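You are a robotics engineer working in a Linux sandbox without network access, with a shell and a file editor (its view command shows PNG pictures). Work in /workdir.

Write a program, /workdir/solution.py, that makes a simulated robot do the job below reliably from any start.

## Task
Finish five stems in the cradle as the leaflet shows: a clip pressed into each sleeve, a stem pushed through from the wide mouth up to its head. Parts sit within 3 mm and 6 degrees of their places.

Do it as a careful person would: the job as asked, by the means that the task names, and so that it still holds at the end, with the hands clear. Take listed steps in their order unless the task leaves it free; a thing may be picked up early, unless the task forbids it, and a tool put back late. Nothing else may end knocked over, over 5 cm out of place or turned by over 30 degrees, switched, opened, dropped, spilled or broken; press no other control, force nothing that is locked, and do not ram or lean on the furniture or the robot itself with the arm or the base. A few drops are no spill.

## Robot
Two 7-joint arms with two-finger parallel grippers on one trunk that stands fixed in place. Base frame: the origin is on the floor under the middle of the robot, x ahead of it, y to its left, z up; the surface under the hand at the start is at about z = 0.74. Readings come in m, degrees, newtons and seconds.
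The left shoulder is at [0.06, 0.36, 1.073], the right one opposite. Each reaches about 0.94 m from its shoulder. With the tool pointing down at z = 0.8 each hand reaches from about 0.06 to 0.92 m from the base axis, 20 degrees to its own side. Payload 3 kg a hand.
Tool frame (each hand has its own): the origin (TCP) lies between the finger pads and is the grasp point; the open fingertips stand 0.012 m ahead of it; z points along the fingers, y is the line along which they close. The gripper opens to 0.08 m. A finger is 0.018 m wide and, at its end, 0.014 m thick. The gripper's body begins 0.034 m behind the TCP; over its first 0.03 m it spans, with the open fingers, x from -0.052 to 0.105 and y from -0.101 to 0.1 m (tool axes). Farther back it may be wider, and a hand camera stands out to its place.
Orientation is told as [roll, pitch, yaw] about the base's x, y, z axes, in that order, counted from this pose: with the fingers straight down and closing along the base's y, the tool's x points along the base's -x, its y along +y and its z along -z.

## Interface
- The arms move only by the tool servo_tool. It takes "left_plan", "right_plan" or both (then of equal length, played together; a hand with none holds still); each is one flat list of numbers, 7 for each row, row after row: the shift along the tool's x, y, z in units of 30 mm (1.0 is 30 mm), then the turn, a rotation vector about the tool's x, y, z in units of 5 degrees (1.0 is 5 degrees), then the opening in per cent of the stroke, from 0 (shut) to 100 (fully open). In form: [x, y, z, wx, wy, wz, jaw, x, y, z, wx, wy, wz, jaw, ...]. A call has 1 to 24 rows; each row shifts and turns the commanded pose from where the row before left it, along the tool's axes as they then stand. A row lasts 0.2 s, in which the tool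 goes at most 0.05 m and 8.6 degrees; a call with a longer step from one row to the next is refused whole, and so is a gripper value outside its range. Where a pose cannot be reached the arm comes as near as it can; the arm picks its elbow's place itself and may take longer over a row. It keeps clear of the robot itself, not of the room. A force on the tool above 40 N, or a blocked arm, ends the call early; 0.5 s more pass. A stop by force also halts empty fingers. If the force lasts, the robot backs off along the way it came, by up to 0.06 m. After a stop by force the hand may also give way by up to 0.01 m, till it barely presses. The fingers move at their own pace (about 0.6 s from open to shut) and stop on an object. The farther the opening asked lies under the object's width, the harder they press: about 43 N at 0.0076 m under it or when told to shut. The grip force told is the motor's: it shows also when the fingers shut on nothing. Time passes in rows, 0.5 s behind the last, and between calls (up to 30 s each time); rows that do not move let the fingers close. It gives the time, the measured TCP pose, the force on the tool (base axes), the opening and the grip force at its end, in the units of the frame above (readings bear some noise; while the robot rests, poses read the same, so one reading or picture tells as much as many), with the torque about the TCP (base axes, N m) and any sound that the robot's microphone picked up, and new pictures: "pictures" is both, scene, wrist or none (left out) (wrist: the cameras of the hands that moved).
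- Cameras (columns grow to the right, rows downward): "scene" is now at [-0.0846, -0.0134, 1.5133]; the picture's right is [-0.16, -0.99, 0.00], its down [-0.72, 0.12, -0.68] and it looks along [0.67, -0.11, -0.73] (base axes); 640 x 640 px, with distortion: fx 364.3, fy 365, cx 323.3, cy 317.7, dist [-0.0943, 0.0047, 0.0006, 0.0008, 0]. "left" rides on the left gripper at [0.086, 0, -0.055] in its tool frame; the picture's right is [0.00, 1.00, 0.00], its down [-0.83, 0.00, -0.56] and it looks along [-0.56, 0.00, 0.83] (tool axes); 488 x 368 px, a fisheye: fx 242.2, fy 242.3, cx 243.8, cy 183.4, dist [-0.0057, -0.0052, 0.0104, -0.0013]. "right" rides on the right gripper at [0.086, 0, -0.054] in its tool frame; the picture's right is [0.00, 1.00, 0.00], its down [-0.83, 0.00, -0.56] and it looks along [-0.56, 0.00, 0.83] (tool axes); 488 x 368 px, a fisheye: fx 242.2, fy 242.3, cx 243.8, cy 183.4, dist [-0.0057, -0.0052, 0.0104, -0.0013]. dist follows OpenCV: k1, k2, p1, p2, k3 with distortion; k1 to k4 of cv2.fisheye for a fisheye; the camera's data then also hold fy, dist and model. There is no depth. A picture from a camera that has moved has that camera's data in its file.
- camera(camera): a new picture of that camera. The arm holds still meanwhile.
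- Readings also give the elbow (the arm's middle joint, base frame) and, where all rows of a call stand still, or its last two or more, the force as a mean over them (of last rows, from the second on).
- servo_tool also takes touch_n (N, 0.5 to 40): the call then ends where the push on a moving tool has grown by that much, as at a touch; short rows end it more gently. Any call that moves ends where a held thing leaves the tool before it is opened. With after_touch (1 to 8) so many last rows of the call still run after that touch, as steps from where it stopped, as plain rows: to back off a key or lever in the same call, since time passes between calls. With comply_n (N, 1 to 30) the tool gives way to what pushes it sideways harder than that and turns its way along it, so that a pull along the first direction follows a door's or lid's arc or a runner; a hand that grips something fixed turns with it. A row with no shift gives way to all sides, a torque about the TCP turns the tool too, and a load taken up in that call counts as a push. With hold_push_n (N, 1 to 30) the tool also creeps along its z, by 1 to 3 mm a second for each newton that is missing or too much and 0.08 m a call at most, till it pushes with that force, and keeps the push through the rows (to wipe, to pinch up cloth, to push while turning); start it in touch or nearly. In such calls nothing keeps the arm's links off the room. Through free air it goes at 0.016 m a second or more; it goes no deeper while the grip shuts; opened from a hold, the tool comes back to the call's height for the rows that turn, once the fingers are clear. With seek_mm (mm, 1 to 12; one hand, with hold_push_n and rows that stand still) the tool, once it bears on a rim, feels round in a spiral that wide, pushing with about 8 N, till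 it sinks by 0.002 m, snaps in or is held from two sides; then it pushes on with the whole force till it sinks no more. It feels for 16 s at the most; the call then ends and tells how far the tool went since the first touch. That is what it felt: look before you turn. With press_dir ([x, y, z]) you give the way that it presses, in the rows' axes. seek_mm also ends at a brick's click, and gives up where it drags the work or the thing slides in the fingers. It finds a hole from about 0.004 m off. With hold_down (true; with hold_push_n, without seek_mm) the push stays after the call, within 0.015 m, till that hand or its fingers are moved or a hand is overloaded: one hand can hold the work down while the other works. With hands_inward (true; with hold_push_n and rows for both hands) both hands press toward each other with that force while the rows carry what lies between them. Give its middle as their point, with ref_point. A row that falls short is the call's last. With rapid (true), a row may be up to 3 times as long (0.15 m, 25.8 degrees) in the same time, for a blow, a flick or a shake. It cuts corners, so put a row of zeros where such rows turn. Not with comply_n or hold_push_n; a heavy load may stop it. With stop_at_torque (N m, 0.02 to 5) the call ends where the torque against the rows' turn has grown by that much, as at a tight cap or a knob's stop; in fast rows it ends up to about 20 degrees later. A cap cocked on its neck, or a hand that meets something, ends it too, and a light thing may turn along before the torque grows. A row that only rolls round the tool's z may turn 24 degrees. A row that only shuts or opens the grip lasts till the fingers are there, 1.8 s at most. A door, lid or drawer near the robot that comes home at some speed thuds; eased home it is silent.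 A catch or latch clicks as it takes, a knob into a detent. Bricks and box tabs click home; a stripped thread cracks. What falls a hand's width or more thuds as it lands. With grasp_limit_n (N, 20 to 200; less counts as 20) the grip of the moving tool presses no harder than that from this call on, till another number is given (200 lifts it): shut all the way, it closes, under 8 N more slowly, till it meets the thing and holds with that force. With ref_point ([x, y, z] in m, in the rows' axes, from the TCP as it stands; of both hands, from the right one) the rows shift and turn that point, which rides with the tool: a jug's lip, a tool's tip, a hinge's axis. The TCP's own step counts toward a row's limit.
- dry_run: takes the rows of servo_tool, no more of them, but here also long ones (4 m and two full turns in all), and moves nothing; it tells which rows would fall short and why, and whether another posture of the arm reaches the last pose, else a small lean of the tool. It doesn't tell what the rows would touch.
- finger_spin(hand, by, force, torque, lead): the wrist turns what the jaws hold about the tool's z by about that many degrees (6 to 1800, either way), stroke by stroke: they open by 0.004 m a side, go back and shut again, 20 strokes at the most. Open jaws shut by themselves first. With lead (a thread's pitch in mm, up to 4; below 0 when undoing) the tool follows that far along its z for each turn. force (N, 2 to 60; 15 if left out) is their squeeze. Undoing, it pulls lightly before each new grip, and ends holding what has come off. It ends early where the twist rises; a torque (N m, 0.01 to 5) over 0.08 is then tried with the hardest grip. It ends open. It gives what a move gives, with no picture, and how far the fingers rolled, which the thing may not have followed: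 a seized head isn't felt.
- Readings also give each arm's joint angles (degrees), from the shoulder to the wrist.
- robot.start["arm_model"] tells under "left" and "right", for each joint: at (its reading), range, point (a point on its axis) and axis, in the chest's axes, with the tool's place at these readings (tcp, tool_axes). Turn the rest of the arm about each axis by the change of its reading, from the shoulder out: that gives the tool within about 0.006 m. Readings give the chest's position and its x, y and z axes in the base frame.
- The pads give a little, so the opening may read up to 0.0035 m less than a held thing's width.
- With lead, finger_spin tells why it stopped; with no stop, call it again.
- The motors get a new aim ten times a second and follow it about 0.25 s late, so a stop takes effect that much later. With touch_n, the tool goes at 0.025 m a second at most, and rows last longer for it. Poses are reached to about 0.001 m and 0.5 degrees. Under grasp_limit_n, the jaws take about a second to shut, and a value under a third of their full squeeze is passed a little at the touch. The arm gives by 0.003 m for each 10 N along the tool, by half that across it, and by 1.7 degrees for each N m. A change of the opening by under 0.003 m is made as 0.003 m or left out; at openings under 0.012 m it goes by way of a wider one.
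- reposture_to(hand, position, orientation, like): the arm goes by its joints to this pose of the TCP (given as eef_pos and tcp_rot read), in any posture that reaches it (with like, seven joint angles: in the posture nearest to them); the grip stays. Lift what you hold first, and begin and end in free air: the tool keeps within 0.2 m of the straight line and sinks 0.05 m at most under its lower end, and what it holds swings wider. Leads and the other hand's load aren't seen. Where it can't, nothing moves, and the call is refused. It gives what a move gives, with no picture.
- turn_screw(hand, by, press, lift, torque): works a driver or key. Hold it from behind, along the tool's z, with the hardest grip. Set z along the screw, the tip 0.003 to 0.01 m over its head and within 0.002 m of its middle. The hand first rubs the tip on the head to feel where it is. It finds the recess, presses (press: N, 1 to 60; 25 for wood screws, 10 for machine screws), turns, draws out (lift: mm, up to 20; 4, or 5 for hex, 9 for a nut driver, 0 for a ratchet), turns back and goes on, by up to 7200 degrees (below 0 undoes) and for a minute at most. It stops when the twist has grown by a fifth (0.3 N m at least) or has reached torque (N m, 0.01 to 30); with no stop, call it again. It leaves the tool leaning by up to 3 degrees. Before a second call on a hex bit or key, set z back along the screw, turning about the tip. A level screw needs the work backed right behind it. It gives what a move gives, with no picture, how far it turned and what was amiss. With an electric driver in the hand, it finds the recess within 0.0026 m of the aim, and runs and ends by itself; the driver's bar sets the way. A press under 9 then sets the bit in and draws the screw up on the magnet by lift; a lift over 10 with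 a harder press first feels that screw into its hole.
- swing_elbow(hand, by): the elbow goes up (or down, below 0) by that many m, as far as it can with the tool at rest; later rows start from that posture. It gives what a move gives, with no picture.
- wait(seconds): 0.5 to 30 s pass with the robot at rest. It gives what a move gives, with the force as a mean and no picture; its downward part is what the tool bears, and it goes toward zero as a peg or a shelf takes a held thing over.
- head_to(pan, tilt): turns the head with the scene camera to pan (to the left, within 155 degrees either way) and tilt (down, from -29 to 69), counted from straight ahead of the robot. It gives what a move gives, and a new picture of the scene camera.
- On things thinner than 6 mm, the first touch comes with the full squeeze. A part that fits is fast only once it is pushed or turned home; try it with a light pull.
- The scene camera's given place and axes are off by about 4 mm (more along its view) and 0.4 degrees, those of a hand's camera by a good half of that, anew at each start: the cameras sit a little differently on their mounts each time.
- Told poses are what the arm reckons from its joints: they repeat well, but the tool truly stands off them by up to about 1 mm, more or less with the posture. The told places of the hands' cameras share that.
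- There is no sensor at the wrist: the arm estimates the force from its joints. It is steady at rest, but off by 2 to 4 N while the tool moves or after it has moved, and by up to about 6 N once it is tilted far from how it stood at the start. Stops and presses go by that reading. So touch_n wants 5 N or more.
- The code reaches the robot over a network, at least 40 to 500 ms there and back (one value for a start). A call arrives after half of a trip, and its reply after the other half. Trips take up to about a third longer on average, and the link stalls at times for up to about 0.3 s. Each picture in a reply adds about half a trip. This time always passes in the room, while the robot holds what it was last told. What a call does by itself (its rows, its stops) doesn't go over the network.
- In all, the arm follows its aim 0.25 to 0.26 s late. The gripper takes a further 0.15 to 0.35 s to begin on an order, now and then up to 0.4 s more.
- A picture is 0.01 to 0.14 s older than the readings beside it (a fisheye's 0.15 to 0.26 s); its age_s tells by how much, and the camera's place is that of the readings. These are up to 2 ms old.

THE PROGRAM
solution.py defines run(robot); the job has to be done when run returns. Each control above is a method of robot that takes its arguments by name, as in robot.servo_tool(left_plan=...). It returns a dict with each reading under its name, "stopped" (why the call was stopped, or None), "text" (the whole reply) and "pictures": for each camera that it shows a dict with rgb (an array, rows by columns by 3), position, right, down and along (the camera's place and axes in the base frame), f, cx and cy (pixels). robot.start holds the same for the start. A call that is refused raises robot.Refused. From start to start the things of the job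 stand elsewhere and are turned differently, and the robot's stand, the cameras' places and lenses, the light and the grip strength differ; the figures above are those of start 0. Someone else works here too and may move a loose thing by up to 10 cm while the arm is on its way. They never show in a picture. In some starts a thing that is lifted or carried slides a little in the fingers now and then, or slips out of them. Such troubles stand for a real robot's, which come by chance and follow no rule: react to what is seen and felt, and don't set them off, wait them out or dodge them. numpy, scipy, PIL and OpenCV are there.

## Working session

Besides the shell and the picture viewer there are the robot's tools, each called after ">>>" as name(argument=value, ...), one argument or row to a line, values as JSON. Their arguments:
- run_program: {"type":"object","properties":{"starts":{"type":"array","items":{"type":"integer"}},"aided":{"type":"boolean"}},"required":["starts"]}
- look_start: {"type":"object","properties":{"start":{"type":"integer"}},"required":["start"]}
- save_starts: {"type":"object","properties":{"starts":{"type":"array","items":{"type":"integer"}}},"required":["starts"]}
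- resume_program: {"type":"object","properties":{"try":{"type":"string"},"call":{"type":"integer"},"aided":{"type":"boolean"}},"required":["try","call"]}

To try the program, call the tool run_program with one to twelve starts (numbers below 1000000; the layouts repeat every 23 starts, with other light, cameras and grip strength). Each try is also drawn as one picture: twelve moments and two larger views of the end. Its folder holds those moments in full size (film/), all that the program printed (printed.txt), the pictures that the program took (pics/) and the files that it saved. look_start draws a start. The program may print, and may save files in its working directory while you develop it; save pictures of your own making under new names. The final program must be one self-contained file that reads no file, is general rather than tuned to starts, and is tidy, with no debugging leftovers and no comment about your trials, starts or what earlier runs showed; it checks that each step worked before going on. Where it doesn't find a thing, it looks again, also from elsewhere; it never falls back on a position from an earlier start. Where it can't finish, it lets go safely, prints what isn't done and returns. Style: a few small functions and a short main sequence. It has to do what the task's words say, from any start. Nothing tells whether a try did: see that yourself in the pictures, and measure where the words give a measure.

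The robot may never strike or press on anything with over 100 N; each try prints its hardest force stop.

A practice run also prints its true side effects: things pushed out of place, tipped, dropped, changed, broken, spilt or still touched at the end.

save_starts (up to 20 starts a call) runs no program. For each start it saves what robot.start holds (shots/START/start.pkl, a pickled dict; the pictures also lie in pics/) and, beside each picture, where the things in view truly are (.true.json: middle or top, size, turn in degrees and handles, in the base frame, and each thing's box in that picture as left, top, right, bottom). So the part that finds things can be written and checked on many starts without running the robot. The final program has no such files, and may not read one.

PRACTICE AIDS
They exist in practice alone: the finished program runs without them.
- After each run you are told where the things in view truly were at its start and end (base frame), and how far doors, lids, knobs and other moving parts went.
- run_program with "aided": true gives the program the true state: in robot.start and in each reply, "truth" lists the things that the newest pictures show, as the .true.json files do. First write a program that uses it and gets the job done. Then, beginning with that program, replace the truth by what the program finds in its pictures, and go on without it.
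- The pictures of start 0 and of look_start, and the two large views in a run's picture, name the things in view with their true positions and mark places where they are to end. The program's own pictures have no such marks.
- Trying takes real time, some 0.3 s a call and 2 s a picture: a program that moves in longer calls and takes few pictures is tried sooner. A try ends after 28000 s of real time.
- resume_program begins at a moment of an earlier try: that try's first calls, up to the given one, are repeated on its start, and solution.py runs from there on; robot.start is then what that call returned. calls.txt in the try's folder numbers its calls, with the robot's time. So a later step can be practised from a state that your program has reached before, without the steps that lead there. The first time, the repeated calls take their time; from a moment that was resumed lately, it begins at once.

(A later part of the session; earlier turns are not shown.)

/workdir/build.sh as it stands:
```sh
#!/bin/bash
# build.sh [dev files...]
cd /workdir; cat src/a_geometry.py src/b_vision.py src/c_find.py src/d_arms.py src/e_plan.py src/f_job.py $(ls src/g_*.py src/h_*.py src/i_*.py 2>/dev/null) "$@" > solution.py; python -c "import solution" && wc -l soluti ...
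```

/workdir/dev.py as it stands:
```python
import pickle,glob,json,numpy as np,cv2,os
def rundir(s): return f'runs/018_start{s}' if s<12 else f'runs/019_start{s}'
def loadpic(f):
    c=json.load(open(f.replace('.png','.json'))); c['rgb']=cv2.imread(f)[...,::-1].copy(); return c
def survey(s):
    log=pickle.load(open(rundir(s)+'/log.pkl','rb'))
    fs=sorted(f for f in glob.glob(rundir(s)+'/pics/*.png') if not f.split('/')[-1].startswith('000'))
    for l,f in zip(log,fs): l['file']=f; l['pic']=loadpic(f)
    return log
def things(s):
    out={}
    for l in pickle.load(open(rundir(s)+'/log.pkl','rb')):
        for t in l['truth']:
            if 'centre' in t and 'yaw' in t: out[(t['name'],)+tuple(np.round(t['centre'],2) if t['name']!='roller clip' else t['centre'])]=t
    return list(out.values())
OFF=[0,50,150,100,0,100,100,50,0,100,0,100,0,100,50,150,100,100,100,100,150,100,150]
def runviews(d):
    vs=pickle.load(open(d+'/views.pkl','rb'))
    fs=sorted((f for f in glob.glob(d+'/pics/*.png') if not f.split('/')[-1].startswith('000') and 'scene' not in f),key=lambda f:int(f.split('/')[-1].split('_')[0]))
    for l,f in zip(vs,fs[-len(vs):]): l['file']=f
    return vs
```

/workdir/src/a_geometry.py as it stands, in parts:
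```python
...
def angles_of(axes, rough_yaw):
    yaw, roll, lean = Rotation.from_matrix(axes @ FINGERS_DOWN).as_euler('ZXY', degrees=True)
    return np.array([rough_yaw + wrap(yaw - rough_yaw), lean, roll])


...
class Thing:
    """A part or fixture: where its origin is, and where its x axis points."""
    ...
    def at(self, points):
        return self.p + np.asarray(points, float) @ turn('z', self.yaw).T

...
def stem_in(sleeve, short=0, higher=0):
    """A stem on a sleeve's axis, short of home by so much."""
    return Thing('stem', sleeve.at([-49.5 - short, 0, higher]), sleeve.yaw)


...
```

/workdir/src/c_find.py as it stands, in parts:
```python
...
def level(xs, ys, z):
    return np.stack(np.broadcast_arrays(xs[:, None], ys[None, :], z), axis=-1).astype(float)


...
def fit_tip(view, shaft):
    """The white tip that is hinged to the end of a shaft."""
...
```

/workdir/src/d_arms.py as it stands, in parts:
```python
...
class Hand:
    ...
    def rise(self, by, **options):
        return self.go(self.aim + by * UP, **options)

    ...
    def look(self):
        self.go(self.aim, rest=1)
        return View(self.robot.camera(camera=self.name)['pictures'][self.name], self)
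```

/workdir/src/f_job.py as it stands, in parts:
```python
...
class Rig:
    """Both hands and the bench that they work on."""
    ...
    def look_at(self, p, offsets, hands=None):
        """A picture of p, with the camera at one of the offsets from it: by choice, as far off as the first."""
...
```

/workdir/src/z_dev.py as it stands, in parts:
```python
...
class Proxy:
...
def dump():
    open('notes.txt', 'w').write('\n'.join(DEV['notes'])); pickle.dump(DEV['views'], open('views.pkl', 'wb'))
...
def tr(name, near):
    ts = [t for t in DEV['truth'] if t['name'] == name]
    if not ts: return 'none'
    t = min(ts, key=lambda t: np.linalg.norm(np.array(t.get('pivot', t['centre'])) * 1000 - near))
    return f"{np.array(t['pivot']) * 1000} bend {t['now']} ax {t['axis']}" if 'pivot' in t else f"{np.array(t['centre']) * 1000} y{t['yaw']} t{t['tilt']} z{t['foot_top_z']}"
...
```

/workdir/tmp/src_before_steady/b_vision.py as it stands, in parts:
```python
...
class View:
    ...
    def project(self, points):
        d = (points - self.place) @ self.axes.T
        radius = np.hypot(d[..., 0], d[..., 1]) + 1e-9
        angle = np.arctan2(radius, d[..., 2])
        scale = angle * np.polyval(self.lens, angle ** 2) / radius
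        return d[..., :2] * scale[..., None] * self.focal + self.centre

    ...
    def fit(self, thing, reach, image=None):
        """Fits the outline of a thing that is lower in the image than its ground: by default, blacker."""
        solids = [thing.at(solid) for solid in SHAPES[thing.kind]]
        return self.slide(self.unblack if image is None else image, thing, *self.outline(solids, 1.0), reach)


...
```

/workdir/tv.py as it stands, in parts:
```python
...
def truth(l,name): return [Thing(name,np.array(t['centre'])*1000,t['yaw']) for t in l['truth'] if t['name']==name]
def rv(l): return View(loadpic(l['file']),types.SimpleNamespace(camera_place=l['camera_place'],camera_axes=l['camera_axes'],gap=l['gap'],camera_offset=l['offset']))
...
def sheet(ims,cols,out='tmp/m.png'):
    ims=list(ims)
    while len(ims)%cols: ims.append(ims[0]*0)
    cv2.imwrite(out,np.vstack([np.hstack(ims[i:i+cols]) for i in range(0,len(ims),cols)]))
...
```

```bash
cd /workdir && grep "##" runs/039*/notes.txt | cut -c1-300
```

```text
[475] ## choose_stem n5 mid [ 785.3 -340.5  755. ] -8.2 s0.69 rolled 0 true [ 797 -199  755] y-2 t0 | [ 794 -234  755] y-4 t0 | [ 791 -270  755] y-5 t0 | [ 787 -306  755] y-6 t0 | [ 784 -341  755] y-8 t0 12s
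[481] ## take True gap 4.9 8s
[487] ## set_aside True 20s
[494] ## choose_stem n5 mid [ 786.3 -306.   755. ] -6.3 s0.67 rolled 0 true [ 797 -199  755] y-2 t0 | [ 794 -234  755] y-4 t0 | [ 791 -270  755] y-5 t0 | [ 787 -306  755] y-6 t0 | [ 761 -558  744] y0 t0 10s
[500] ## take True gap 10.9 8s
[506] ## set_aside True 22s
[513] ## choose_stem n5 mid [ 790.1 -270.5  755. ] -5.2 s0.68 rolled 0 true [ 797 -199  755] y-2 t0 | [ 794 -234  755] y-4 t0 | [ 791 -270  755] y-5 t0 | [ 764 -523  744] y0 t0 | [ 761 -558  744] y0 t0 9s
[518] ## take True gap 10.9 8s
[524] ## set_aside True 22s
[531] ## choose_stem n5 mid [ 793.2 -234.5  755. ] -4.2 s0.67 rolled 0 true [ 797 -199  755] y-2 t0 | [ 794 -234  755] y-4 t0 | [ 764 -487  744] y0 t0 | [ 764 -523  744] y0 t0 | [ 761 -558  744] y0 t0 9s
[536] ## take True gap 4.9 7s
[541] ## set_aside True 19s
[548] ## choose_stem n5 mid [ 796.  -199.1  755. ] -2.3 s0.67 rolled 0 true [ 797 -199  755] y-2 t0 | [ 762 -453  744] y0 t0 | [ 764 -487  744] y0 t0 | [ 764 -523  744] y0 t0 | [ 761 -558  744] y0 t0 10s
[555] ## take True gap 10.8 9s
[555] ## fetch_stem 3.0 [ 90.2 -20.  -12. ] short -0 144s
[559] ## swing_stem True 11s
[566] ## sight_tip [860.  -89.5 775.7] [866.9 -69.  777.2] felt [859.5 -91.6 775.7] head [ 859.7 -294.6  775.2] true none | [ 860. -192.  775.] y90.0 t12 z[0.769, 0.781] | [860. -18. 776.] y90.0 t0 z[0.767, 0.784] bend -19 15s
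[572] ## steady [856.9 -14.3 801.6] [-194.8   50.     0. ] 8s
[578] ## feed True [38.9  0.5  0.7] 13s
[578] ## enter True 23s
[580] ## thread head [-116.7    0.5    0.7] 54s
[583] ## push_on head [-1.  -1.3  1.3] 10s
[589] ## sight_head short 1.1 flat True mid [858.9  35.8 775.5] 90.4 s0.58 true [859.  35. 774.] y90.0 t0 z[0.77, 0.778] sleeve [860. -16. 776.] y90.0 t0 z[0.767, 0.784] 4s
[589] ## insert_stem done 225s
[596] ## choose_stem n4 mid [ 763.5 -452.2  744. ] 0.5 s0.63 rolled 0 true [859  35 774] y90 t0 | [ 762 -453  744] y0 t0 | [ 764 -487  744] y0 t0 | [ 764 -523  744] y0 t0 | [ 761 -558  744] y0 t0 10s
[604] ## take True gap 10.9 13s
[604] ## fetch_stem 3.2 [90.4 -7.  -2. ] short -0 24s
[611] ## swing_stem True 15s
[618] ## sight_tip [818.1 -93.4 777.7] [828.7 -74.7 778. ] felt [815.3 -92.6 777.9] head [ 817.6 -295.6  775.7] true none | [ 818. -195.  776.] y90.0 t2 z[0.772, 0.781] | [815. -18. 776.] y90.0 t0 z[0.767, 0.784] bend -30 17s
[624] ## steady [819.4 -18.5 801.4] [-209.6   20.     0. ] 11s
[632] ## feed True [37.3  1.4  1.7] 15s
[632] ## enter True 29s
[634] ## thread head [-115.3    1.4    1.7] 65s
[636] ## push_on head [ 2.1 -0.7 -0.1] 10s
[642] ## sight_head short 1.6 flat True mid [814.8  35.2 775.5] 90.6 s0.57 true [815.  34. 774.] y90.0 t0 z[0.77, 0.778] sleeve [815. -16. 776.] y91.0 t0 z[0.767, 0.784] 5s
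[642] ## insert_stem done 122s
[649] ## choose_stem n3 mid [ 764.8 -486.1  744. ] 0.3 s0.64 rolled 0 true [859  35 774] y90 t0 | [815  34 774] y90 t0 | [ 764 -487  744] y0 t0 | [ 764 -523  744] y0 t0 | [ 761 -558  744] y0 t0 12s
[655] ## take True gap 10.9 10s
[655] ## fetch_stem 2.9 [90.2 -7.   0. ] short -0 21s
[661] ## swing_stem True 15s
[668] ## sight_tip [772.3 -93.9 776.5] [780.  -73.5 776.5] felt [769.6 -92.7 777.2] head [ 771.3 -295.7  776.1] true none | [ 771. -195.  776.] y90.0 t1 z[0.772, 0.78] | [770. -17. 776.] y90.0 t0 z[0.767, 0.784] bend -21 16s
[675] ## steady [770.1 -22.3 800.7] [-89.8 -15.    0. ] 11s
[718] ## feed True [41.  -0.8 -3.2] 59s
[718] ## enter True 70s
[720] ## thread head [-111.2   -0.7   -3.2] 106s
[724] ## push_on head [ 2.3  0.4 -0.1] 11s
[730] ## sight_head short 0.9 flat True mid [768.7  35.6 775.5] 90.6 s0.53 true [769.  35. 774.] y90.0 t0 z[0.77, 0.778] sleeve [770. -17. 776.] y90.0 t0 z[0.767, 0.784] 4s
[730] ## insert_stem done 160s
[737] ## choose_stem n2 mid [ 764.8 -522.   744. ] 0.2 s0.64 rolled 0 true [859  35 774] y90 t0 | [769  35 774] y90 t0 | [815  34 774] y90 t0 | [ 764 -523  744] y0 t0 | [ 761 -558  744] y0 t0 9s
[744] ## take True gap 10.9 8s
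[744] ## fetch_stem 4.7 [90.2 -7.   0. ] short -0 17s
[751] ## swing_stem True 13s
[758] ## sight_tip [729.7 -93.3 773.8] [735.5 -71.8 773.8] felt [726.1 -92.3 774.2] head [ 726.5 -295.3  776. ] true none | [ 728. -194.  774.] y89.0 t1 z[0.768, 0.78] | [725. -17. 776.] y90.0 t0 z[0.767, 0.784] bend -15 13s
[765] ## steady [726.4 -16.8 798.9] [-89.8   0.    0. ] 9s
[807] ## feed True [38.6 -3.4 -2.6] 63s
[807] ## enter True 74s
[809] ## thread head [-114.    -3.3   -2.6] 106s
[812] ## push_on head [ 2.2  0.2 -0.1] 15s
[818] ## sight_head short 0.8 flat True mid [723.5  35.3 775.5] 91.2 s0.56 true [723.  34. 774.] y91.0 t0 z[0.77, 0.778] sleeve [725. -17. 776.] y91.0 t0 z[0.767, 0.784] 5s
[818] ## insert_stem done 159s
[825] ## choose_stem n1 mid [ 762.6 -557.6  744. ] 0.0 s0.61 rolled 0 true [859  35 774] y90 t0 | [769  35 774] y90 t0 | [815  34 774] y90 t0 | [723  34 774] y91 t0 | [ 761 -558  744] y0 t0 13s
[833] ## take True gap 10.9 12s
[833] ## fetch_stem 1.7 [90.2 -7.   0. ] short -0 26s
[840] ## swing_stem True 15s
[847] ## sight_tip [680.4 -94.5 777.2] [688.8 -74.5 777.2] felt [680.7 -93.  777.5] head [ 680.4 -296.   775.7] true none | [ 680. -195.  776.] y90.0 t0 z[0.772, 0.78] | [680. -17. 776.] y90.0 t0 z[0.767, 0.784] bend -23 18s
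[854] ## steady [680.4 -16.4 798.9] [-89.8   0.    0. ] 13s
[875] ## feed True [41.7 -1.1 -0.7] 40s
[875] ## enter True 51s
[877] ## thread head [-110.3   -1.1   -0.7] 90s
[881] ## push_on head [ 2.8  0.4 -0.6] 12s
[887] ## sight_head short 0.5 flat True mid [678.7  35.9 775.5] 90.6 s0.51 true [679.  35. 774.] y90.0 t0 z[0.77, 0.778] sleeve [680. -16. 776.] y90.0 t0 z[0.767, 0.784] 4s
[887] ## insert_stem done 148s
[893] ## END bare sleeve [860 -16 776] y90 t0 | [815 -16 776] y91 t0 | [770 -17 776] y90 t0 | [725 -17 776] y91 t0 | [680 -16 776] y90 t0
[893] ## END roller clip [860 -14 784] y91 t0 | [815 -14 784] y92 t0 | [770 -15 784] y90 t0 | [725 -15 784] y91 t0 | [680 -14 784] y92 t0
[893] ## END bare stem [859  35 774] y90 t0 | [815  34 774] y90 t0 | [769  35 774] y90 t0 | [723  34 774] y91 t0 | [679  35 774] y90 t0
[893] ## real 829
```

```bash
cd /workdir && awk -F'[][]' '$2>=668 && $2<=720 || $2>=758 && $2<=808 || $2>=847 && $2<=876' runs/039*/notes.txt | sed -E 's/J \[[^]]*\]//; s/stopped in (row [0-9]+).*/STOP \1/' | cut -c1-150
```

```text
[668] ## sight_tip [772.3 -93.9 776.5] [780.  -73.5 776.5] felt [769.6 -92.7 777.2] head [ 771.3 -295.7  776.1] true none | [ 771. -195.  776.] y90.0 
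[669] l 18 [769.5 -21.1 814.1] [ -0.1 -15.1 -89.6] F [ 1.2  0.9 -0.6] gap 0.0    
[670] l 1 [769.7 -20.9 810.2] [ -0.1 -15.1 -89.7] F [ 1.5  1.  -0.1] gap 0.0  {'touch_n': 6}  
[671] l 2 [769.6 -20.9 810.1] [ -0.1 -15.1 -89.7] F [ 1.5  1.1 -0.4] gap 0.0    
[672] l 2 [769.6 -22.  810.1] [ -0.1 -15.1 -89.7] F [ 1.8 -0.4 -1.9] gap 0.0    
[673] l 1 [769.5 -21.9 802.2] [ -0.1 -15.1 -89.7] F [ 1.9  0.2 -1.3] gap 0.0  {'touch_n': 6}  
[674] l 2 [769.6 -22.1 801. ] [ -0.1 -15.1 -89.7] F [ 1.   0.8 -1. ] gap 0.0    
[675] l 3 [770.1 -22.3 800.7] [  0.  -15.1 -89.7] F [0.4 1.  3.2] gap 0.0    
[675] ## steady [770.1 -22.3 800.7] [-89.8 -15.    0. ] 11s
[676] r 4 [ 759.7 -280.1  789.3] [ 0.2 -7.2 90.9] F [ 0.8 -1.4  0.4] gap 10.9    
[677] r 2 [ 759.6 -280.2  789. ] [ 0.2 -7.2 90.8] F [ 0.9 -1.2  0.6] gap 10.9    
[678] r 2 [ 759.6 -281.1  785.8] [ 0.2 -7.2 90.8] F [ 0.  -1.4  0.4] gap 10.9    
[679] r 2 [ 760.7 -282.1  785. ] [ 0.2 -7.2 90.8] F [-0.1 -0.8  1.4] gap 10.9    
[680] r 13 [ 770.  -259.6  785.4] [ 0.2 -7.2 90.8] F [-0.5 -2.2  1. ] gap 10.9  {'touch_n': 7}  
[681] r 24 [ 770.2 -252.1  785.2] [ 0.2 -7.2 90.9] F [-0.2 -2.7  0.8] gap 10.9  {'touch_n': 7} STOP row 7
[682] r 2 [ 770.4 -256.6  785. ] [ 0.2 -7.3 90.8] F [0.1 0.1 1.4] gap 10.9    
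[683] r 2 [ 770.3 -255.3  784. ] [ 0.2 -7.2 90.8] F [ 0.4 -1.1  0.6] gap 10.9    
[684] r 2 [ 770.7 -256.4  783.9] [ 0.2 -7.2 90.8] F [ 0.7 -0.2  1. ] gap 10.9    
[685] r 24 [ 771.  -251.9  784.1] [ 0.2 -7.2 90.9] F [ 0.8 -1.6  1. ] gap 10.9  {'touch_n': 7} STOP row 5
[686] r 1 [ 771.  -256.1  783.7] [ 0.2 -7.3 90.8] F [0.5 0.1 0.1] gap 10.9    
[687] r 2 [ 770.  -255.8  786. ] [ 0.2 -7.2 90.8] F [ 0.7 -0.4  1.1] gap 10.9    
[688] r 2 [ 770.5 -255.8  786.3] [ 0.2 -7.2 90.8] F [0.  0.4 0.8] gap 10.9    
[689] r 24 [ 770.5 -252.1  786.6] [ 0.2 -7.2 90.8] F [ 0.1 -2.2  0.7] gap 10.9  {'touch_n': 7} STOP row 5
[690] r 2 [ 770.5 -255.6  786.5] [ 0.2 -7.3 90.8] F [-0.7 -0.7  0.6] gap 10.9    
[691] r 2 [ 768.9 -255.9  784.9] [ 0.2 -7.2 90.8] F [ 1.  -0.4  0.7] gap 10.9    
[692] r 24 [ 769.3 -252.1  784.9] [ 0.2 -7.2 90.8] F [ 0.4 -1.9  1.3] gap 10.9  {'touch_n': 7} STOP row 5
[693] r 2 [ 769.  -255.8  784.7] [ 0.2 -7.2 90.8] F [0.1 0.1 0.3] gap 10.9    
[694] r 2 [ 772.1 -255.5  784.9] [ 0.2 -7.2 90.8] F [-0.3 -0.7  0.9] gap 10.9    
[695] r 2 [ 772.1 -256.6  785. ] [ 0.2 -7.3 90.8] F [-0.4  0.   0.6] gap 10.9    
[696] r 2 [ 771.9 -255.7  785.1] [ 0.2 -7.2 90.8] F [ 0.2 -0.2  0.7] gap 10.9    
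[697] r 24 [ 771.9 -251.8  785.4] [ 0.2 -7.2 90.8] F [-0.1 -3.1  2.2] gap 10.9  {'touch_n': 7} STOP row 5
[698] r 1 [ 772.1 -255.8  785. ] [ 0.2 -7.3 90.8] F [ 0.2 -0.5  1.4] gap 10.9    
[699] r 2 [ 771.1 -255.6  781.9] [ 0.2 -7.3 90.8] F [ 0.4 -1.9  1.2] gap 10.9    
[700] r 2 [ 770.  -255.7  781.8] [ 0.2 -7.3 90.7] F [ 0.4 -0.2  0.5] gap 10.9    
[701] r 2 [ 770.  -255.7  781.8] [ 0.2 -7.3 90.8] F [ 0.3 -0.2  0.6] gap 10.9    
[702] r 2 [ 771.2 -255.6  781.5] [ 0.2 -7.2 90.8] F [0.4 0.  0.4] gap 10.9    
[703] r 2 [ 771.2 -255.6  781.6] [ 0.2 -7.2 90.8] F [0.6 0.  0.4] gap 10.9    
[704] r 24 [ 771.  -252.   782.5] [ 0.2 -7.2 90.8] F [-0.5 -2.3  1.1] gap 10.9  {'touch_n': 7} STOP row 5
[705] r 1 [ 770.4 -255.8  782.4] [ 0.2 -7.3 90.8] F [0.1 0.6 0.9] gap 10.9    
[706] r 2 [ 770.4 -255.9  788. ] [ 0.2 -7.1 90.8] F [ 0.6  0.1 -0.6] gap 10.9    
[707] r 24 [ 770.3 -251.9  787.8] [ 0.2 -7.2 90.8] F [ 0.9 -2.2  0.4] gap 10.9  {'touch_n': 7} STOP row 5
[708] r 1 [ 770.6 -255.5  787.3] [ 0.2 -7.2 90.8] F [ 0.2 -0.8 -0.2] gap 10.9    
[709] r 2 [ 768.9 -255.8  782.8] [ 0.2 -7.3 90.7] F [ 1.3 -0.3  1.2] gap 10.9    
[710] r 24 [ 768.7 -252.   783.2] [ 0.2 -7.3 90.7] F [ 0.9 -2.2  2. ] gap 10.9  {'touch_n': 7} STOP row 5
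[711] r 1 [ 768.6 -255.4  783.4] [ 0.2 -7.3 90.8] F [0.9 0.  1.8] gap 10.9    
[712] r 2 [ 772.9 -255.6  782.4] [ 0.2 -7.2 90.8] F [-1.2  0.   1.3] gap 10.9    
[713] r 2 [ 771.6 -255.6  783.3] [ 0.2 -7.2 90.8] F [-0.9  0.   0.6] gap 10.9    
[714] r 2 [ 772.9 -256.6  783. ] [ 0.2 -7.2 90.8] F [0.5 0.2 1.5] gap 10.9    
[715] r 2 [ 772.6 -255.6  783.5] [ 0.2 -7.2 90.8] F [ 0.7 -0.7  1.2] gap 10.9    
[716] r 2 [ 772.6 -255.6  782.5] [ 0.2 -7.2 90.8] F [ 0.  -0.8  1.9] gap 10.9    
[717] r 24 [ 771.7 -202.8  782.1] [ 0.2 -7.3 90.8] F [ 1.1 -1.9  0.6] gap 10.9  {'touch_n': 7}  
[718] r 11 [ 771.1 -178.6  781.8] [ 0.2 -7.4 90.8] F [ 0.3 -0.6  0.9] gap 10.9  {'touch_n': 7}  
[718] ## feed True [41.  -0.8 -3.2] 59s
[718] ## enter True 70s
[719] l 2 [770.1 -20.4 821.4] [ -0.1 -15.1 -89.7] F [ 2.7  0.4 -0.9] gap 0.0    
[720] l 21 [ 479.2  542.1 1020.7] [ -0.3  -0.2 -89.9] F [ 1.7  0.1 -1.8] gap 0.0    
[720] ## thread head [-111.2   -0.7   -3.2] 106s
[758] ## sight_tip [729.7 -93.3 773.8] [735.5 -71.8 773.8] felt [726.1 -92.3 774.2] head [ 726.5 -295.3  776. ] true none | [ 728. -194.  774.] y89.0 
[759] l 17 [726.2 -14.  816.5] [ -0.2  -0.2 -89.5] F [ 1.2 -0.8 -0.6] gap 0.0    
[760] l 2 [726.4 -14.2 818.8] [ -0.2  -0.2 -89.6] F [ 0.8 -0.7 -1.1] gap 0.0    
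[761] l 2 [725.3 -15.2 817.7] [ -0.2  -0.1 -89.6] F [ 1.3  0.3 -1.1] gap 0.0    
[762] l 2 [725.9 -17.1 816.6] [ -0.2  -0.1 -89.6] F [ 2.   0.4 -0.8] gap 0.0    
[763] l 1 [725.7 -16.8 808.2] [ -0.2  -0.1 -89.6] F [ 0.5 -1.3 -1.3] gap 0.0  {'touch_n': 6}  
[764] l 1 [726.  -16.7 799.9] [ -0.1  -0.2 -89.6] F [2.3 0.9 0.7] gap 0.0  {'touch_n': 6}  
[765] l 3 [726.4 -16.8 798.9] [ -0.1  -0.2 -89.6] F [0.3 2.  4.2] gap 0.0    
[765] ## steady [726.4 -16.8 798.9] [-89.8   0.    0. ] 9s
[766] r 4 [ 717.7 -282.1  782.7] [-0.4 -7.3 91.5] F [ 1.  -2.6  0.7] gap 10.9    
[767] r 2 [ 717.7 -282.1  782.6] [-0.4 -7.3 91.5] F [ 1.  -2.5  0.4] gap 10.9    
[768] r 2 [ 718.7 -283.2  783.4] [-0.4 -7.3 91.5] F [ 0.1 -0.9  0.6] gap 10.9    
[769] r 2 [ 718.5 -283.1  784.9] [-0.4 -7.3 91.5] F [0.1 0.4 0.8] gap 10.9    
[770] r 2 [ 719.6 -284.   784.7] [-0.4 -7.3 91.5] F [-0.7  0.4  1.4] gap 10.9    
[771] r 13 [ 725.9 -261.1  784.9] [-0.4 -7.3 91.5] F [ 0.4 -1.7  1.1] gap 10.9  {'touch_n': 7}  
[772] r 24 [ 726.  -253.   785.3] [-0.4 -7.3 91.5] F [ 0.2 -3.2  0.2] gap 10.9  {'touch_n': 7} STOP row 7
[773] r 1 [ 726.5 -257.1  785.3] [-0.4 -7.3 91.5] F [0.7 0.5 1.3] gap 10.9    
[774] r 2 [ 725.5 -256.9  784.2] [-0.4 -7.3 91.4] F [1.2 0.8 1.8] gap 10.9    
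[775] r 2 [ 726.5 -256.9  783.2] [-0.4 -7.4 91.5] F [-0.3 -0.8  2.6] gap 10.9    
[776] r 24 [ 726.3 -253.   783.5] [-0.4 -7.3 91.4] F [ 0.7 -1.8  1.6] gap 10.9  {'touch_n': 7} STOP row 5
[777] r 1 [ 726.6 -256.7  783.5] [-0.4 -7.3 91.5] F [ 0.6 -0.6  1.3] gap 10.9    
[778] r 2 [ 726.5 -256.5  785.8] [-0.4 -7.3 91.5] F [ 1.   0.2 -0.3] gap 10.9    
[779] r 2 [ 726.4 -256.5  786.8] [-0.4 -7.3 91.5] F [0.5 1.4 0.3] gap 10.9    
[780] r 24 [ 726.3 -252.8  787. ] [-0.4 -7.3 91.5] F [ 0.5 -1.7  1.2] gap 10.9  {'touch_n': 7} STOP row 5
[781] r 1 [ 726.7 -256.5  786.6] [-0.4 -7.3 91.5] F [0.1 0.5 1.6] gap 10.9    
[782] r 2 [ 724.5 -256.6  784.9] [-0.4 -7.3 91.4] F [1.5 0.  2. ] gap 10.9    
[783] r 24 [ 724.9 -252.9  784.7] [-0.4 -7.3 91.3] F [ 1.  -1.7  1.2] gap 10.9  {'touch_n': 7} STOP row 5
[784] r 2 [ 725.  -256.4  784.6] [-0.4 -7.3 91.4] F [-0.4  0.9  1.3] gap 10.9    
[785] r 2 [ 727.9 -256.3  784.7] [-0.4 -7.3 91.5] F [-0.5  0.   0.8] gap 10.9    
[786] r 2 [ 728.  -256.3  784.9] [-0.4 -7.3 91.5] F [-0.4  0.   0.8] gap 10.9    
[787] r 2 [ 727.8 -257.5  784.8] [-0.4 -7.3 91.5] F [-0.6 -0.4  0.6] gap 10.9    
[788] r 2 [ 727.9 -257.5  784.8] [-0.4 -7.3 91.5] F [-0.6 -0.3  0.7] gap 10.9    
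[789] r 2 [ 727.8 -256.7  785.8] [-0.4 -7.3 91.5] F [ 0.2 -0.7  0.7] gap 10.9    
[790] r 24 [ 727.9 -252.5  785.4] [-0.4 -7.2 91.4] F [ 1.4 -3.4  0.3] gap 10.9  {'touch_n': 7} STOP row 6
[791] r 1 [ 727.6 -256.3  785.5] [-0.4 -7.2 91.5] F [0.3 0.9 0. ] gap 10.9    
[792] r 2 [ 726.  -256.5  782.2] [-0.4 -7.3 91.4] F [ 2.  -0.4  0.9] gap 10.9    
[793] r 24 [ 726.  -252.7  782. ] [-0.4 -7.3 91.4] F [ 0.7 -2.   0.8] gap 10.9  {'touch_n': 7} STOP row 5
[794] r 1 [ 725.3 -256.3  782.1] [-0.4 -7.3 91.3] F [1.7 0.  1.7] gap 10.9    
[795] r 2 [ 725.9 -256.5  787.5] [-0.4 -7.4 91.7] F [0.7 0.1 0.9] gap 10.9    
[796] r 24 [ 726.7 -252.8  787.4] [-0.4 -7.5 91.8] F [ 0.  -1.5  1.1] gap 10.9  {'touch_n': 7} STOP row 5
[797] r 1 [ 726.4 -256.4  787.7] [-0.4 -7.4 91.8] F [0.3 0.4 0.4] gap 10.9    
[798] r 2 [ 723.8 -256.2  782.8] [-0.4 -7.5 91.4] F [1.3 1.5 2.4] gap 10.9    
[799] r 2 [ 724.1 -257.6  783.2] [-0.4 -7.4 91.5] F [1.3 0.9 1.9] gap 10.9    
[800] r 2 [ 724.2 -256.3  783.1] [-0.4 -7.4 91.5] F [1.1 0.4 1.6] gap 10.9    
[801] r 2 [ 724.1 -256.4  783.1] [-0.4 -7.4 91.5] F [1.  0.4 1.8] gap 10.9    
[802] r 24 [ 725.3 -252.9  783.4] [-0.4 -7.3 91.6] F [-0.6 -2.2  1.8] gap 10.9  {'touch_n': 7} STOP row 5
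[803] r 2 [ 724.9 -256.1  783.4] [-0.4 -7.4 91.6] F [1.  0.7 0.7] gap 10.9    
[804] r 2 [ 727.4 -256.5  782.6] [-0.4 -7.3 91.6] F [ 0.1 -0.5  0.9] gap 10.9    
[805] r 2 [ 728.1 -256.7  783.2] [-0.4 -7.3 91.6] F [0.3 0.2 1. ] gap 10.9    
[806] r 24 [ 729.4 -206.1  782.5] [-0.4 -7.3 91.6] F [ 1.  -0.8  1.4] gap 10.9  {'touch_n': 7}  
[807] r 11 [ 729.4 -182.2  782.4] [-0.4 -7.3 91.7] F [ 0.4 -0.9  0.1] gap 10.9  {'touch_n': 7}  
[807] ## feed True [38.6 -3.4 -2.6] 63s
[807] ## enter True 74s
[808] l 2 [726.3 -15.6 819.8] [ -0.2  -0.2 -89.6] F [ 0.3  1.  -2. ] gap 0.0    
[847] ## sight_tip [680.4 -94.5 777.2] [688.8 -74.5 777.2] felt [680.7 -93.  777.5] head [ 680.4 -296.   775.7] true none | [ 680. -195.  776.] y90.0 
[848] l 17 [681.3 -13.1 820. ] [  0.    0.  -89.6] F [ 0.3  0.3 -0.2] gap 0.0    
[849] l 2 [681.2 -13.6 825.5] [  0.    0.  -89.7] F [ 2.   0.3 -1.2] gap 0.0    
[850] l 2 [679.3 -14.9 821.7] [  0.    0.  -89.8] F [ 0.4 -0.7 -1.2] gap 0.0    
[851] l 2 [679.5 -16.3 820.6] [  0.    0.  -89.7] F [ 1.3  0.2 -2.4] gap 0.0    
[852] l 1 [679.4 -16.3 807.9] [  0.    0.  -89.8] F [ 0.3 -0.2 -0.4] gap 0.0  {'touch_n': 6}  
[853] l 1 [679.9 -16.1 799.2] [  0.    0.  -89.7] F [ 1.7 -0.8 -0.5] gap 0.0  {'touch_n': 6}  
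[854] l 3 [680.4 -16.4 798.9] [  0.1   0.  -89.7] F [0.3 0.4 3.9] gap 0.0    
[854] ## steady [680.4 -16.4 798.9] [-89.8   0.    0. ] 13s
[855] r 4 [ 669.  -281.7  785.5] [ 0.  -6.7 90.4] F [ 1.5 -0.5  1.1] gap 10.9    
[856] r 2 [ 668.7 -280.7  785.4] [ 0.1 -6.7 90.4] F [ 0.8 -0.5  0.9] gap 10.9    
[857] r 13 [ 680.1 -259.7  784.7] [ 0.1 -6.7 90.4] F [-0.1 -1.   1.5] gap 10.9  {'touch_n': 7}  
[858] r 2 [ 680.2 -258.9  784.9] [ 0.1 -6.7 90.4] F [-0.1 -1.2  1. ] gap 10.9    
[859] r 24 [ 680.3 -251.5  785.2] [ 0.1 -6.7 90.5] F [ 0.7 -2.   1.4] gap 10.9  {'touch_n': 7} STOP row 7
[860] r 1 [ 680.5 -255.6  785.1] [ 0.1 -6.8 90.4] F [-0.3 -0.8  0.6] gap 10.9    
[861] r 2 [ 680.5 -255.3  784.4] [ 0.1 -6.7 90.4] F [ 0.3 -0.4  1.5] gap 10.9    
[862] r 2 [ 679.7 -255.5  783.8] [ 0.1 -6.8 90.5] F [0.3 0.5 1.2] gap 10.9    
[863] r 24 [ 679.5 -251.5  783.8] [ 0.1 -6.7 90.4] F [ 0.2 -1.8  1.6] gap 10.9  {'touch_n': 7} STOP row 5
[864] r 1 [ 680.  -255.4  783.8] [ 0.1 -6.8 90.5] F [0.5 0.3 0.7] gap 10.9    
[865] r 2 [ 680.5 -255.5  786.6] [ 0.1 -6.7 90.4] F [ 0.1 -0.2  1.1] gap 10.9    
[866] r 24 [ 680.2 -251.3  787. ] [ 0.1 -6.7 90.4] F [ 1.  -1.7  0.5] gap 10.9  {'touch_n': 7} STOP row 5
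[867] r 1 [ 680.3 -255.4  786.8] [ 0.1 -6.8 90.4] F [0.  1.4 1. ] gap 10.9    
[868] r 2 [ 678.4 -255.8  784.8] [ 0.1 -6.8 90.4] F [ 1.8 -0.4  2.7] gap 10.9    
[869] r 24 [ 679.  -251.5  784.7] [ 0.1 -6.8 90.4] F [ 0.2 -1.8  0. ] gap 10.9  {'touch_n': 7} STOP row 5
[870] r 1 [ 678.8 -255.   784.4] [ 0.1 -6.8 90.4] F [ 0.1 -1.   0.4] gap 10.9    
[871] r 2 [ 680.8 -255.   785.7] [ 0.  -6.7 90.4] F [-0.4 -0.1 -0.3] gap 10.9    
[872] r 2 [ 681.9 -255.8  784.5] [ 0.1 -6.7 90.4] F [-0.2  0.1  2.1] gap 10.9    
[873] r 2 [ 681.9 -255.9  785.7] [ 0.1 -6.7 90.4] F [ 0.9 -0.4  1.4] gap 10.9    
[874] r 24 [ 681.4 -202.   784.6] [ 0.1 -6.7 90.4] F [-0.1 -0.9  0.8] gap 10.9  {'touch_n': 7}  
[875] r 11 [ 680.9 -177.3  784.5] [ 0.1 -6.7 90.4] F [ 1.2 -1.4  1.1] gap 10.9  {'touch_n': 7}  
[875] ## feed True [41.7 -1.1 -0.7] 40s
[875] ## enter True 51s
[876] l 2 [680.  -14.7 819. ] [  0.    0.  -89.7] F [ 1.8 -0.3 -1.5] gap 0.0    
```

View /workdir/runs/039_start14/film.png

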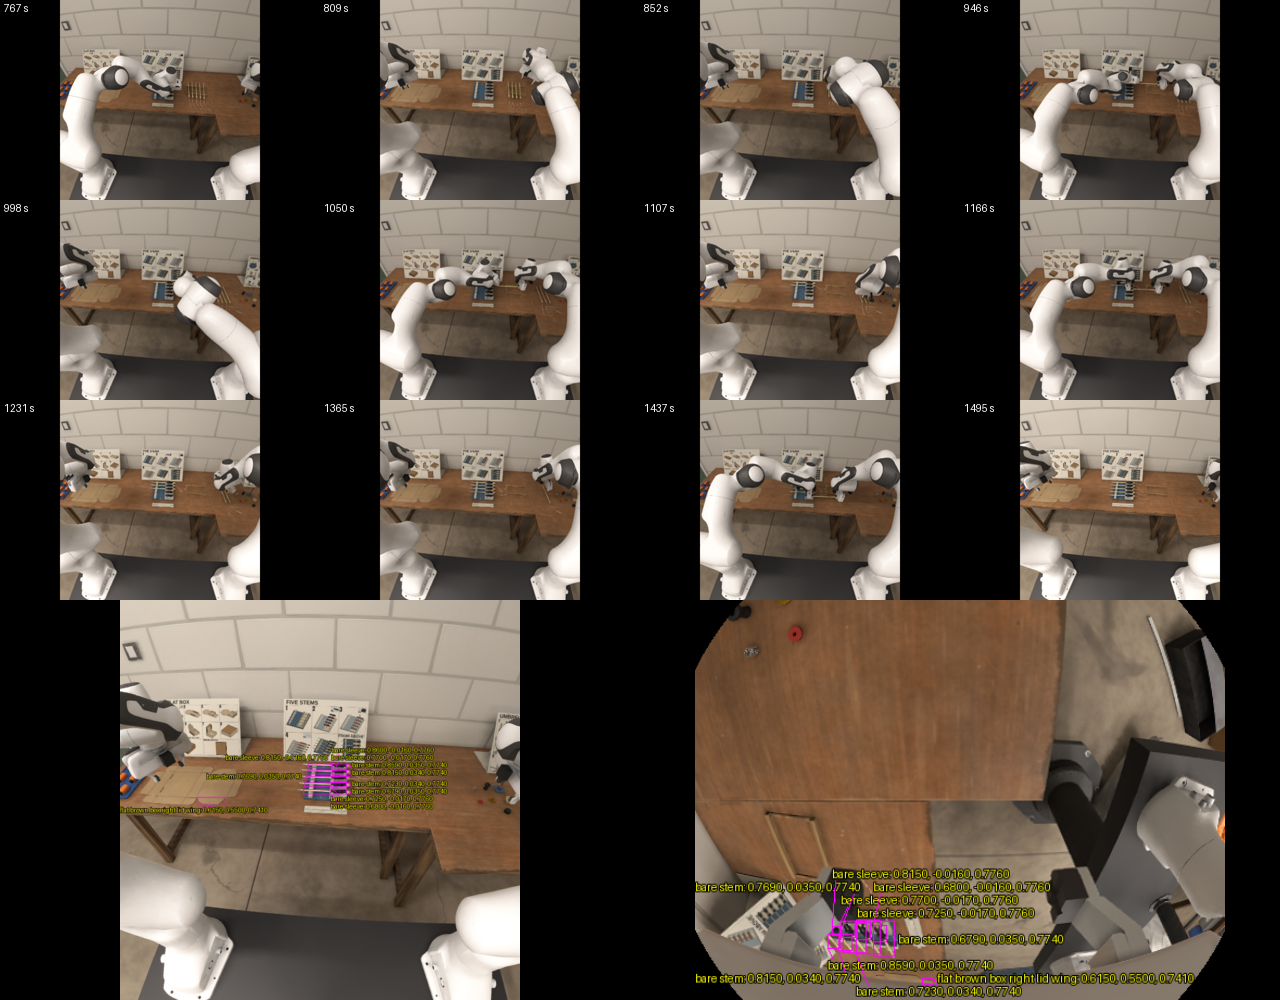

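```bash
cd /workdir && grep -E "^\[(65[6-9]|66[01]|74[5-9]|75[01]|83[4-9]|840)\]" runs/039*/notes.txt | sed -E 's/J \[[^]]*\]//' | cut -c1-130; cat > tmp/x_catch.py <<'EOF'

def run(robot):
    robot = Proxy(robot)
    rig = Rig(robot); rig.right.jaw = 0; rig.left.jaw = 0
    def snap(v, tag):
        print(tag, v.place, tr('white tip', np.array([770,-51,775])), tr('bare stem', np.array([770,-151,775])), tr('bare sleeve', np.array([770,-17,775])))
    snap(rig.left.look(), 'holding')
    rig.left.rise(25, step=10)
    mouth = np.array([770., -53, 775.5])
    for offs in ([[0, 0, 75], [0, 0, 90], [0,0,110]], [[-90, -20, 45], [-90, -20, 60], [-90, -20, 80]], [[0, -50, 80], [0,-60,100]]):
        v = rig.look_at(mouth, np.array(offs, float), [rig.left])
        if v: snap(v, str(offs))
    print(rig.right.p, angles_of(rig.right.axes, 90))
    dump()
EOF
echo "CP = '$(cat runs/039_start14/cp_642.txt)'" > tmp/cp2.py; ./build.sh src/z_dev.py tmp/cp2.py tmp/x_catch.py
```

```text
[656] r 24 [ 770.2 -334.9  806.8] [-0.4 -7.3 90.4] F [ 0.3 -2.1 -0.4] gap 10.9    
[657] r 3 [ 770.1 -294.5  806.4] [-0.3 -7.3 90.5] F [ 0.5 -1.3  0.3] gap 10.9    
[658] r 2 [ 770.1 -295.1  806.3] [-0.3 -7.3 90.5] F [ 0.6 -0.9  0.5] gap 10.9    
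[659] r 1 [ 770.  -295.2  793.9] [-0.3 -7.3 90.5] F [-1.1 -0.3  0.7] gap 10.9  {'touch_n': 6}  
[660] r 2 [ 771.1 -294.9  793.8] [-0.3 -7.3 90.5] F [-0.4 -0.6  0.9] gap 10.9    
[661] r 1 [ 771.2 -295.2  785.6] [-0.3 -7.3 90.5] F [-1.2 -1.3  0.9] gap 10.9  {'touch_n': 6}  
[661] ## swing_stem True 15s
[745] r 24 [ 724.5 -333.9  800.3] [-0.6 -6.7 90.2] F [ 1.1 -1.3  1.8] gap 10.9    
[746] r 3 [ 725.4 -293.8  801.3] [-0.6 -6.8 90.2] F [ 0.1 -1.6  0.5] gap 10.9    
[747] r 2 [ 725.3 -293.6  799. ] [-0.6 -6.8 90.2] F [ 0.1 -1.5  0.7] gap 10.9    
[748] r 2 [ 725.6 -294.7  801. ] [-0.6 -6.8 90.2] F [-0.2 -0.3  0.6] gap 10.9    
[749] r 2 [ 726.3 -295.7  801. ] [-0.6 -6.8 90.2] F [0.2 0.5 0.3] gap 10.9    
[750] r 1 [ 726.3 -295.6  794.2] [-0.6 -6.8 90.2] F [-0.5 -0.3  2.2] gap 10.9  {'touch_n': 6}  
[751] r 1 [ 726.4 -295.5  785.5] [-0.6 -6.8 90.2] F [ 0.9 -0.3  2.4] gap 10.9  {'touch_n': 6}  
[751] ## swing_stem True 13s
[834] r 24 [ 680.8 -336.2  802.1] [ 0.1 -7.2 90. ] F [ 0.  -0.2  2. ] gap 10.9    
[835] r 3 [ 680.6 -296.3  802.5] [ 0.1 -7.2 89.9] F [ 1.3 -0.1  1.7] gap 10.9    
[836] r 1 [ 680.7 -296.5  794.6] [ 0.1 -7.2 89.9] F [ 0.7 -0.2  1.9] gap 10.9  {'touch_n': 6}  
[837] r 2 [ 680.6 -296.5  794.5] [ 0.1 -7.2 89.9] F [ 0.5 -0.2  2.2] gap 10.9    
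[838] r 2 [ 680.6 -295.5  793.4] [ 0.1 -7.2 89.9] F [ 0.5 -1.   3.3] gap 10.9    
[839] r 2 [ 680.5 -295.3  794.7] [ 0.1 -7.2 89.9] F [ 1.  -0.9  1.6] gap 10.9    
[840] r 1 [ 680.4 -295.2  785.4] [ 0.1 -7.2 89.9] F [-0.1  0.7  1.1] gap 10.9  {'touch_n': 6}  
[840] ## swing_stem True 15s
1644 solution.py
```

>>> resume_program(
  try="039_start14",
  call=681,
  aided=true,
)

```text
start 14: the program ran to its end; ended at 1158 s after 7 calls; force stops 0; side effects: th stem3 is still touched; picture: runs/040_start14/film.png
truly, at the start (base frame, m): bare sleeve middle [0.636, 0.308, 0.748], turned -83.0 degrees; bare stem middle [0.797, -0.199, 0.755], turned -2.0 degrees; bare sleeve middle [0.802, 0.303, 0.748], turned -13.0 degrees; bare stem middle [0.794, -0.234, 0.755], turned -4.0 degrees; bare sleeve middle [0.776, 0.23, 0.748], turned -167.0 degrees; bare stem middle [0.791, -0.27, 0.755], turned -5.0 degrees; bare sleeve middle [0.562, 0.282, 0.748], turned 43.0 degrees; bare stem middle [0.787, -0.306, 0.755], turned -6.0 degrees; bare sleeve middle [0.874, 0.226, 0.748], turned -143.0 degrees; bare stem middle [0.784, -0.341, 0.755], turned -8.0 degrees; tied white cord middle [0.633, -0.199, 0.745]; tied white cord middle [0.629, -0.231, 0.745]; tied white cord middle [0.625, -0.266, 0.745]; tied white cord middle [0.621, -0.301, 0.744]; tied white cord middle [0.617, -0.333, 0.744]; clip bar middle [0.597, 0.033, 0.746], turned -90.0 degrees
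truly, at the end (base frame, m): bare sleeve middle [0.725, -0.017, 0.776], turned 90.0 degrees; bare stem middle [0.86, -0.133, 0.766], turned 90.0 degrees; bare sleeve middle [0.769, -0.017, 0.776], turned 90.0 degrees; bare stem middle [0.815, 0.033, 0.774], turned 91.0 degrees; bare sleeve middle [0.68, -0.017, 0.776], turned 90.0 degrees; bare stem middle [0.769, -0.109, 0.775], turned 90.0 degrees; bare sleeve middle [0.815, -0.016, 0.776], turned 91.0 degrees; bare stem middle [0.763, -0.523, 0.744], turned 0.0 degrees; bare sleeve middle [0.859, -0.015, 0.777], turned 92.0 degrees; bare stem middle [0.761, -0.558, 0.744], turned 0.0 degrees; roller clip middle [0.68, -0.015, 0.784], turned 91.0 degrees; roller clip middle [0.725, -0.015, 0.784], turned 90.0 degrees; roller clip middle [0.769, -0.015, 0.784], turned 90.0 degrees; roller clip middle [0.815, -0.014, 0.784], turned 92.0 degrees; tied white cord middle [0.768, -0.272, 0.753]; stem rest middle [0.804, -0.271, 0.746], turned -95.0 degrees
truly, parts that move: flat brown box right lid wing turns from 90 (shut) to 0 (open) degrees: 0 at the start, 0 to 0 on the way, 0 at the end; white tip turns from 0 (shut) to 90 (open) degrees: -7.8 at the start, -7.8 to 0.1 on the way, -7 at the end
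holding [772.1  73.7 831.1] [768.  -7. 774.] bend -7.0 ax [0.0, 0.01, 1.0] [ 769. -109.  775.] y90.0 t0 z[0.77, 0.78] [769. -17. 776.] y90.0 t0 z[0.767, 0.784]
[[0, 0, 75], [0, 0, 90], [0, 0, 110]] [768.1 -54.4 864.1] none [ 769. -109.  775.] y90.0 t0 z[0.77, 0.78] [769. -17. 776.] y90.0 t0 z[0.767, 0.784]
[ 769.7 -208.6  784.8] [90.6 -7.2  0.2]
```

```bash
cd /workdir && cat > t31.py <<'EOF'
from tv import *
import sys
vs=[l for l in runviews(sys.argv[1]) if l['tag']=='held']
ims=[]
for la,ls in zip(vs[::2],vs[1::2]):
    a,s=rv(la),rv(ls)
    st=min(truth(la,'bare stem'),key=lambda t:-t.p[2]+0*t.p[1]+ (t.p[1]>-100)*50)
    sl=min(truth(la,'bare sleeve'),key=lambda t:abs(t.p[0]-st.p[0])); sl.p[2]=775.5; sl.yaw=90
    ready=stem_in(sl,228)
    line=a.fit(Thing('shaft', ready.at([140, 0, 0]), ready.yaw), [0, 15, 5], a.unlike_stem)
    tip,lm=fit_tip(a,line),a.fit(sl,[3,3,0])
    print('cam',a.place,'line',line.p,round(line.yaw,2),'tip',tip.p,round(tip.yaw),'landmark',lm.p-sl.p,round(lm.score,2),'true',st.p,st.yaw,sl.p)
    res=0.2
    xs=np.arange(sl.p[0]+25,sl.p[0]-25,-res); ys=np.arange(sl.p[1]+45,sl.p[1]-200,-res)
    im=cv2.remap(a.picture['rgb'],a.project(level(xs,ys,775.5)).astype(np.float32),None,cv2.INTER_CUBIC)[...,::-1]
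    im=(255*(im/255.)**0.6).astype(np.uint8).copy()
    px=lambda p:(int((ys[0]-p[1])/res),int((xs[0]-p[0])/res))
    for side in (-3.25,3.25): cv2.line(im,px(line.at([-60,side,0])),px(line.at([63,side,0])),(0,0,255),1)
    for side in (-8,8): cv2.line(im,px(lm.at([-34,side,0])),px(lm.at([-8,side,0])),(0,255,0),1)
    cv2.circle(im,px(tip.p),3,(255,0,0),-1)
    ims.append(im)
sheet(ims,1)
EOF
python t31.py runs/039_start14
```

```text
Traceback (most recent call last):
  File "/workdir/t31.py", line 11, in <module>
    tip,lm=fit_tip(a,line),a.fit(sl,[3,3,0])
                           ~~~~~^^^^^^^^^^^^
  File "<string>", line 234, in fit
KeyError: 'bare sleeve'
```

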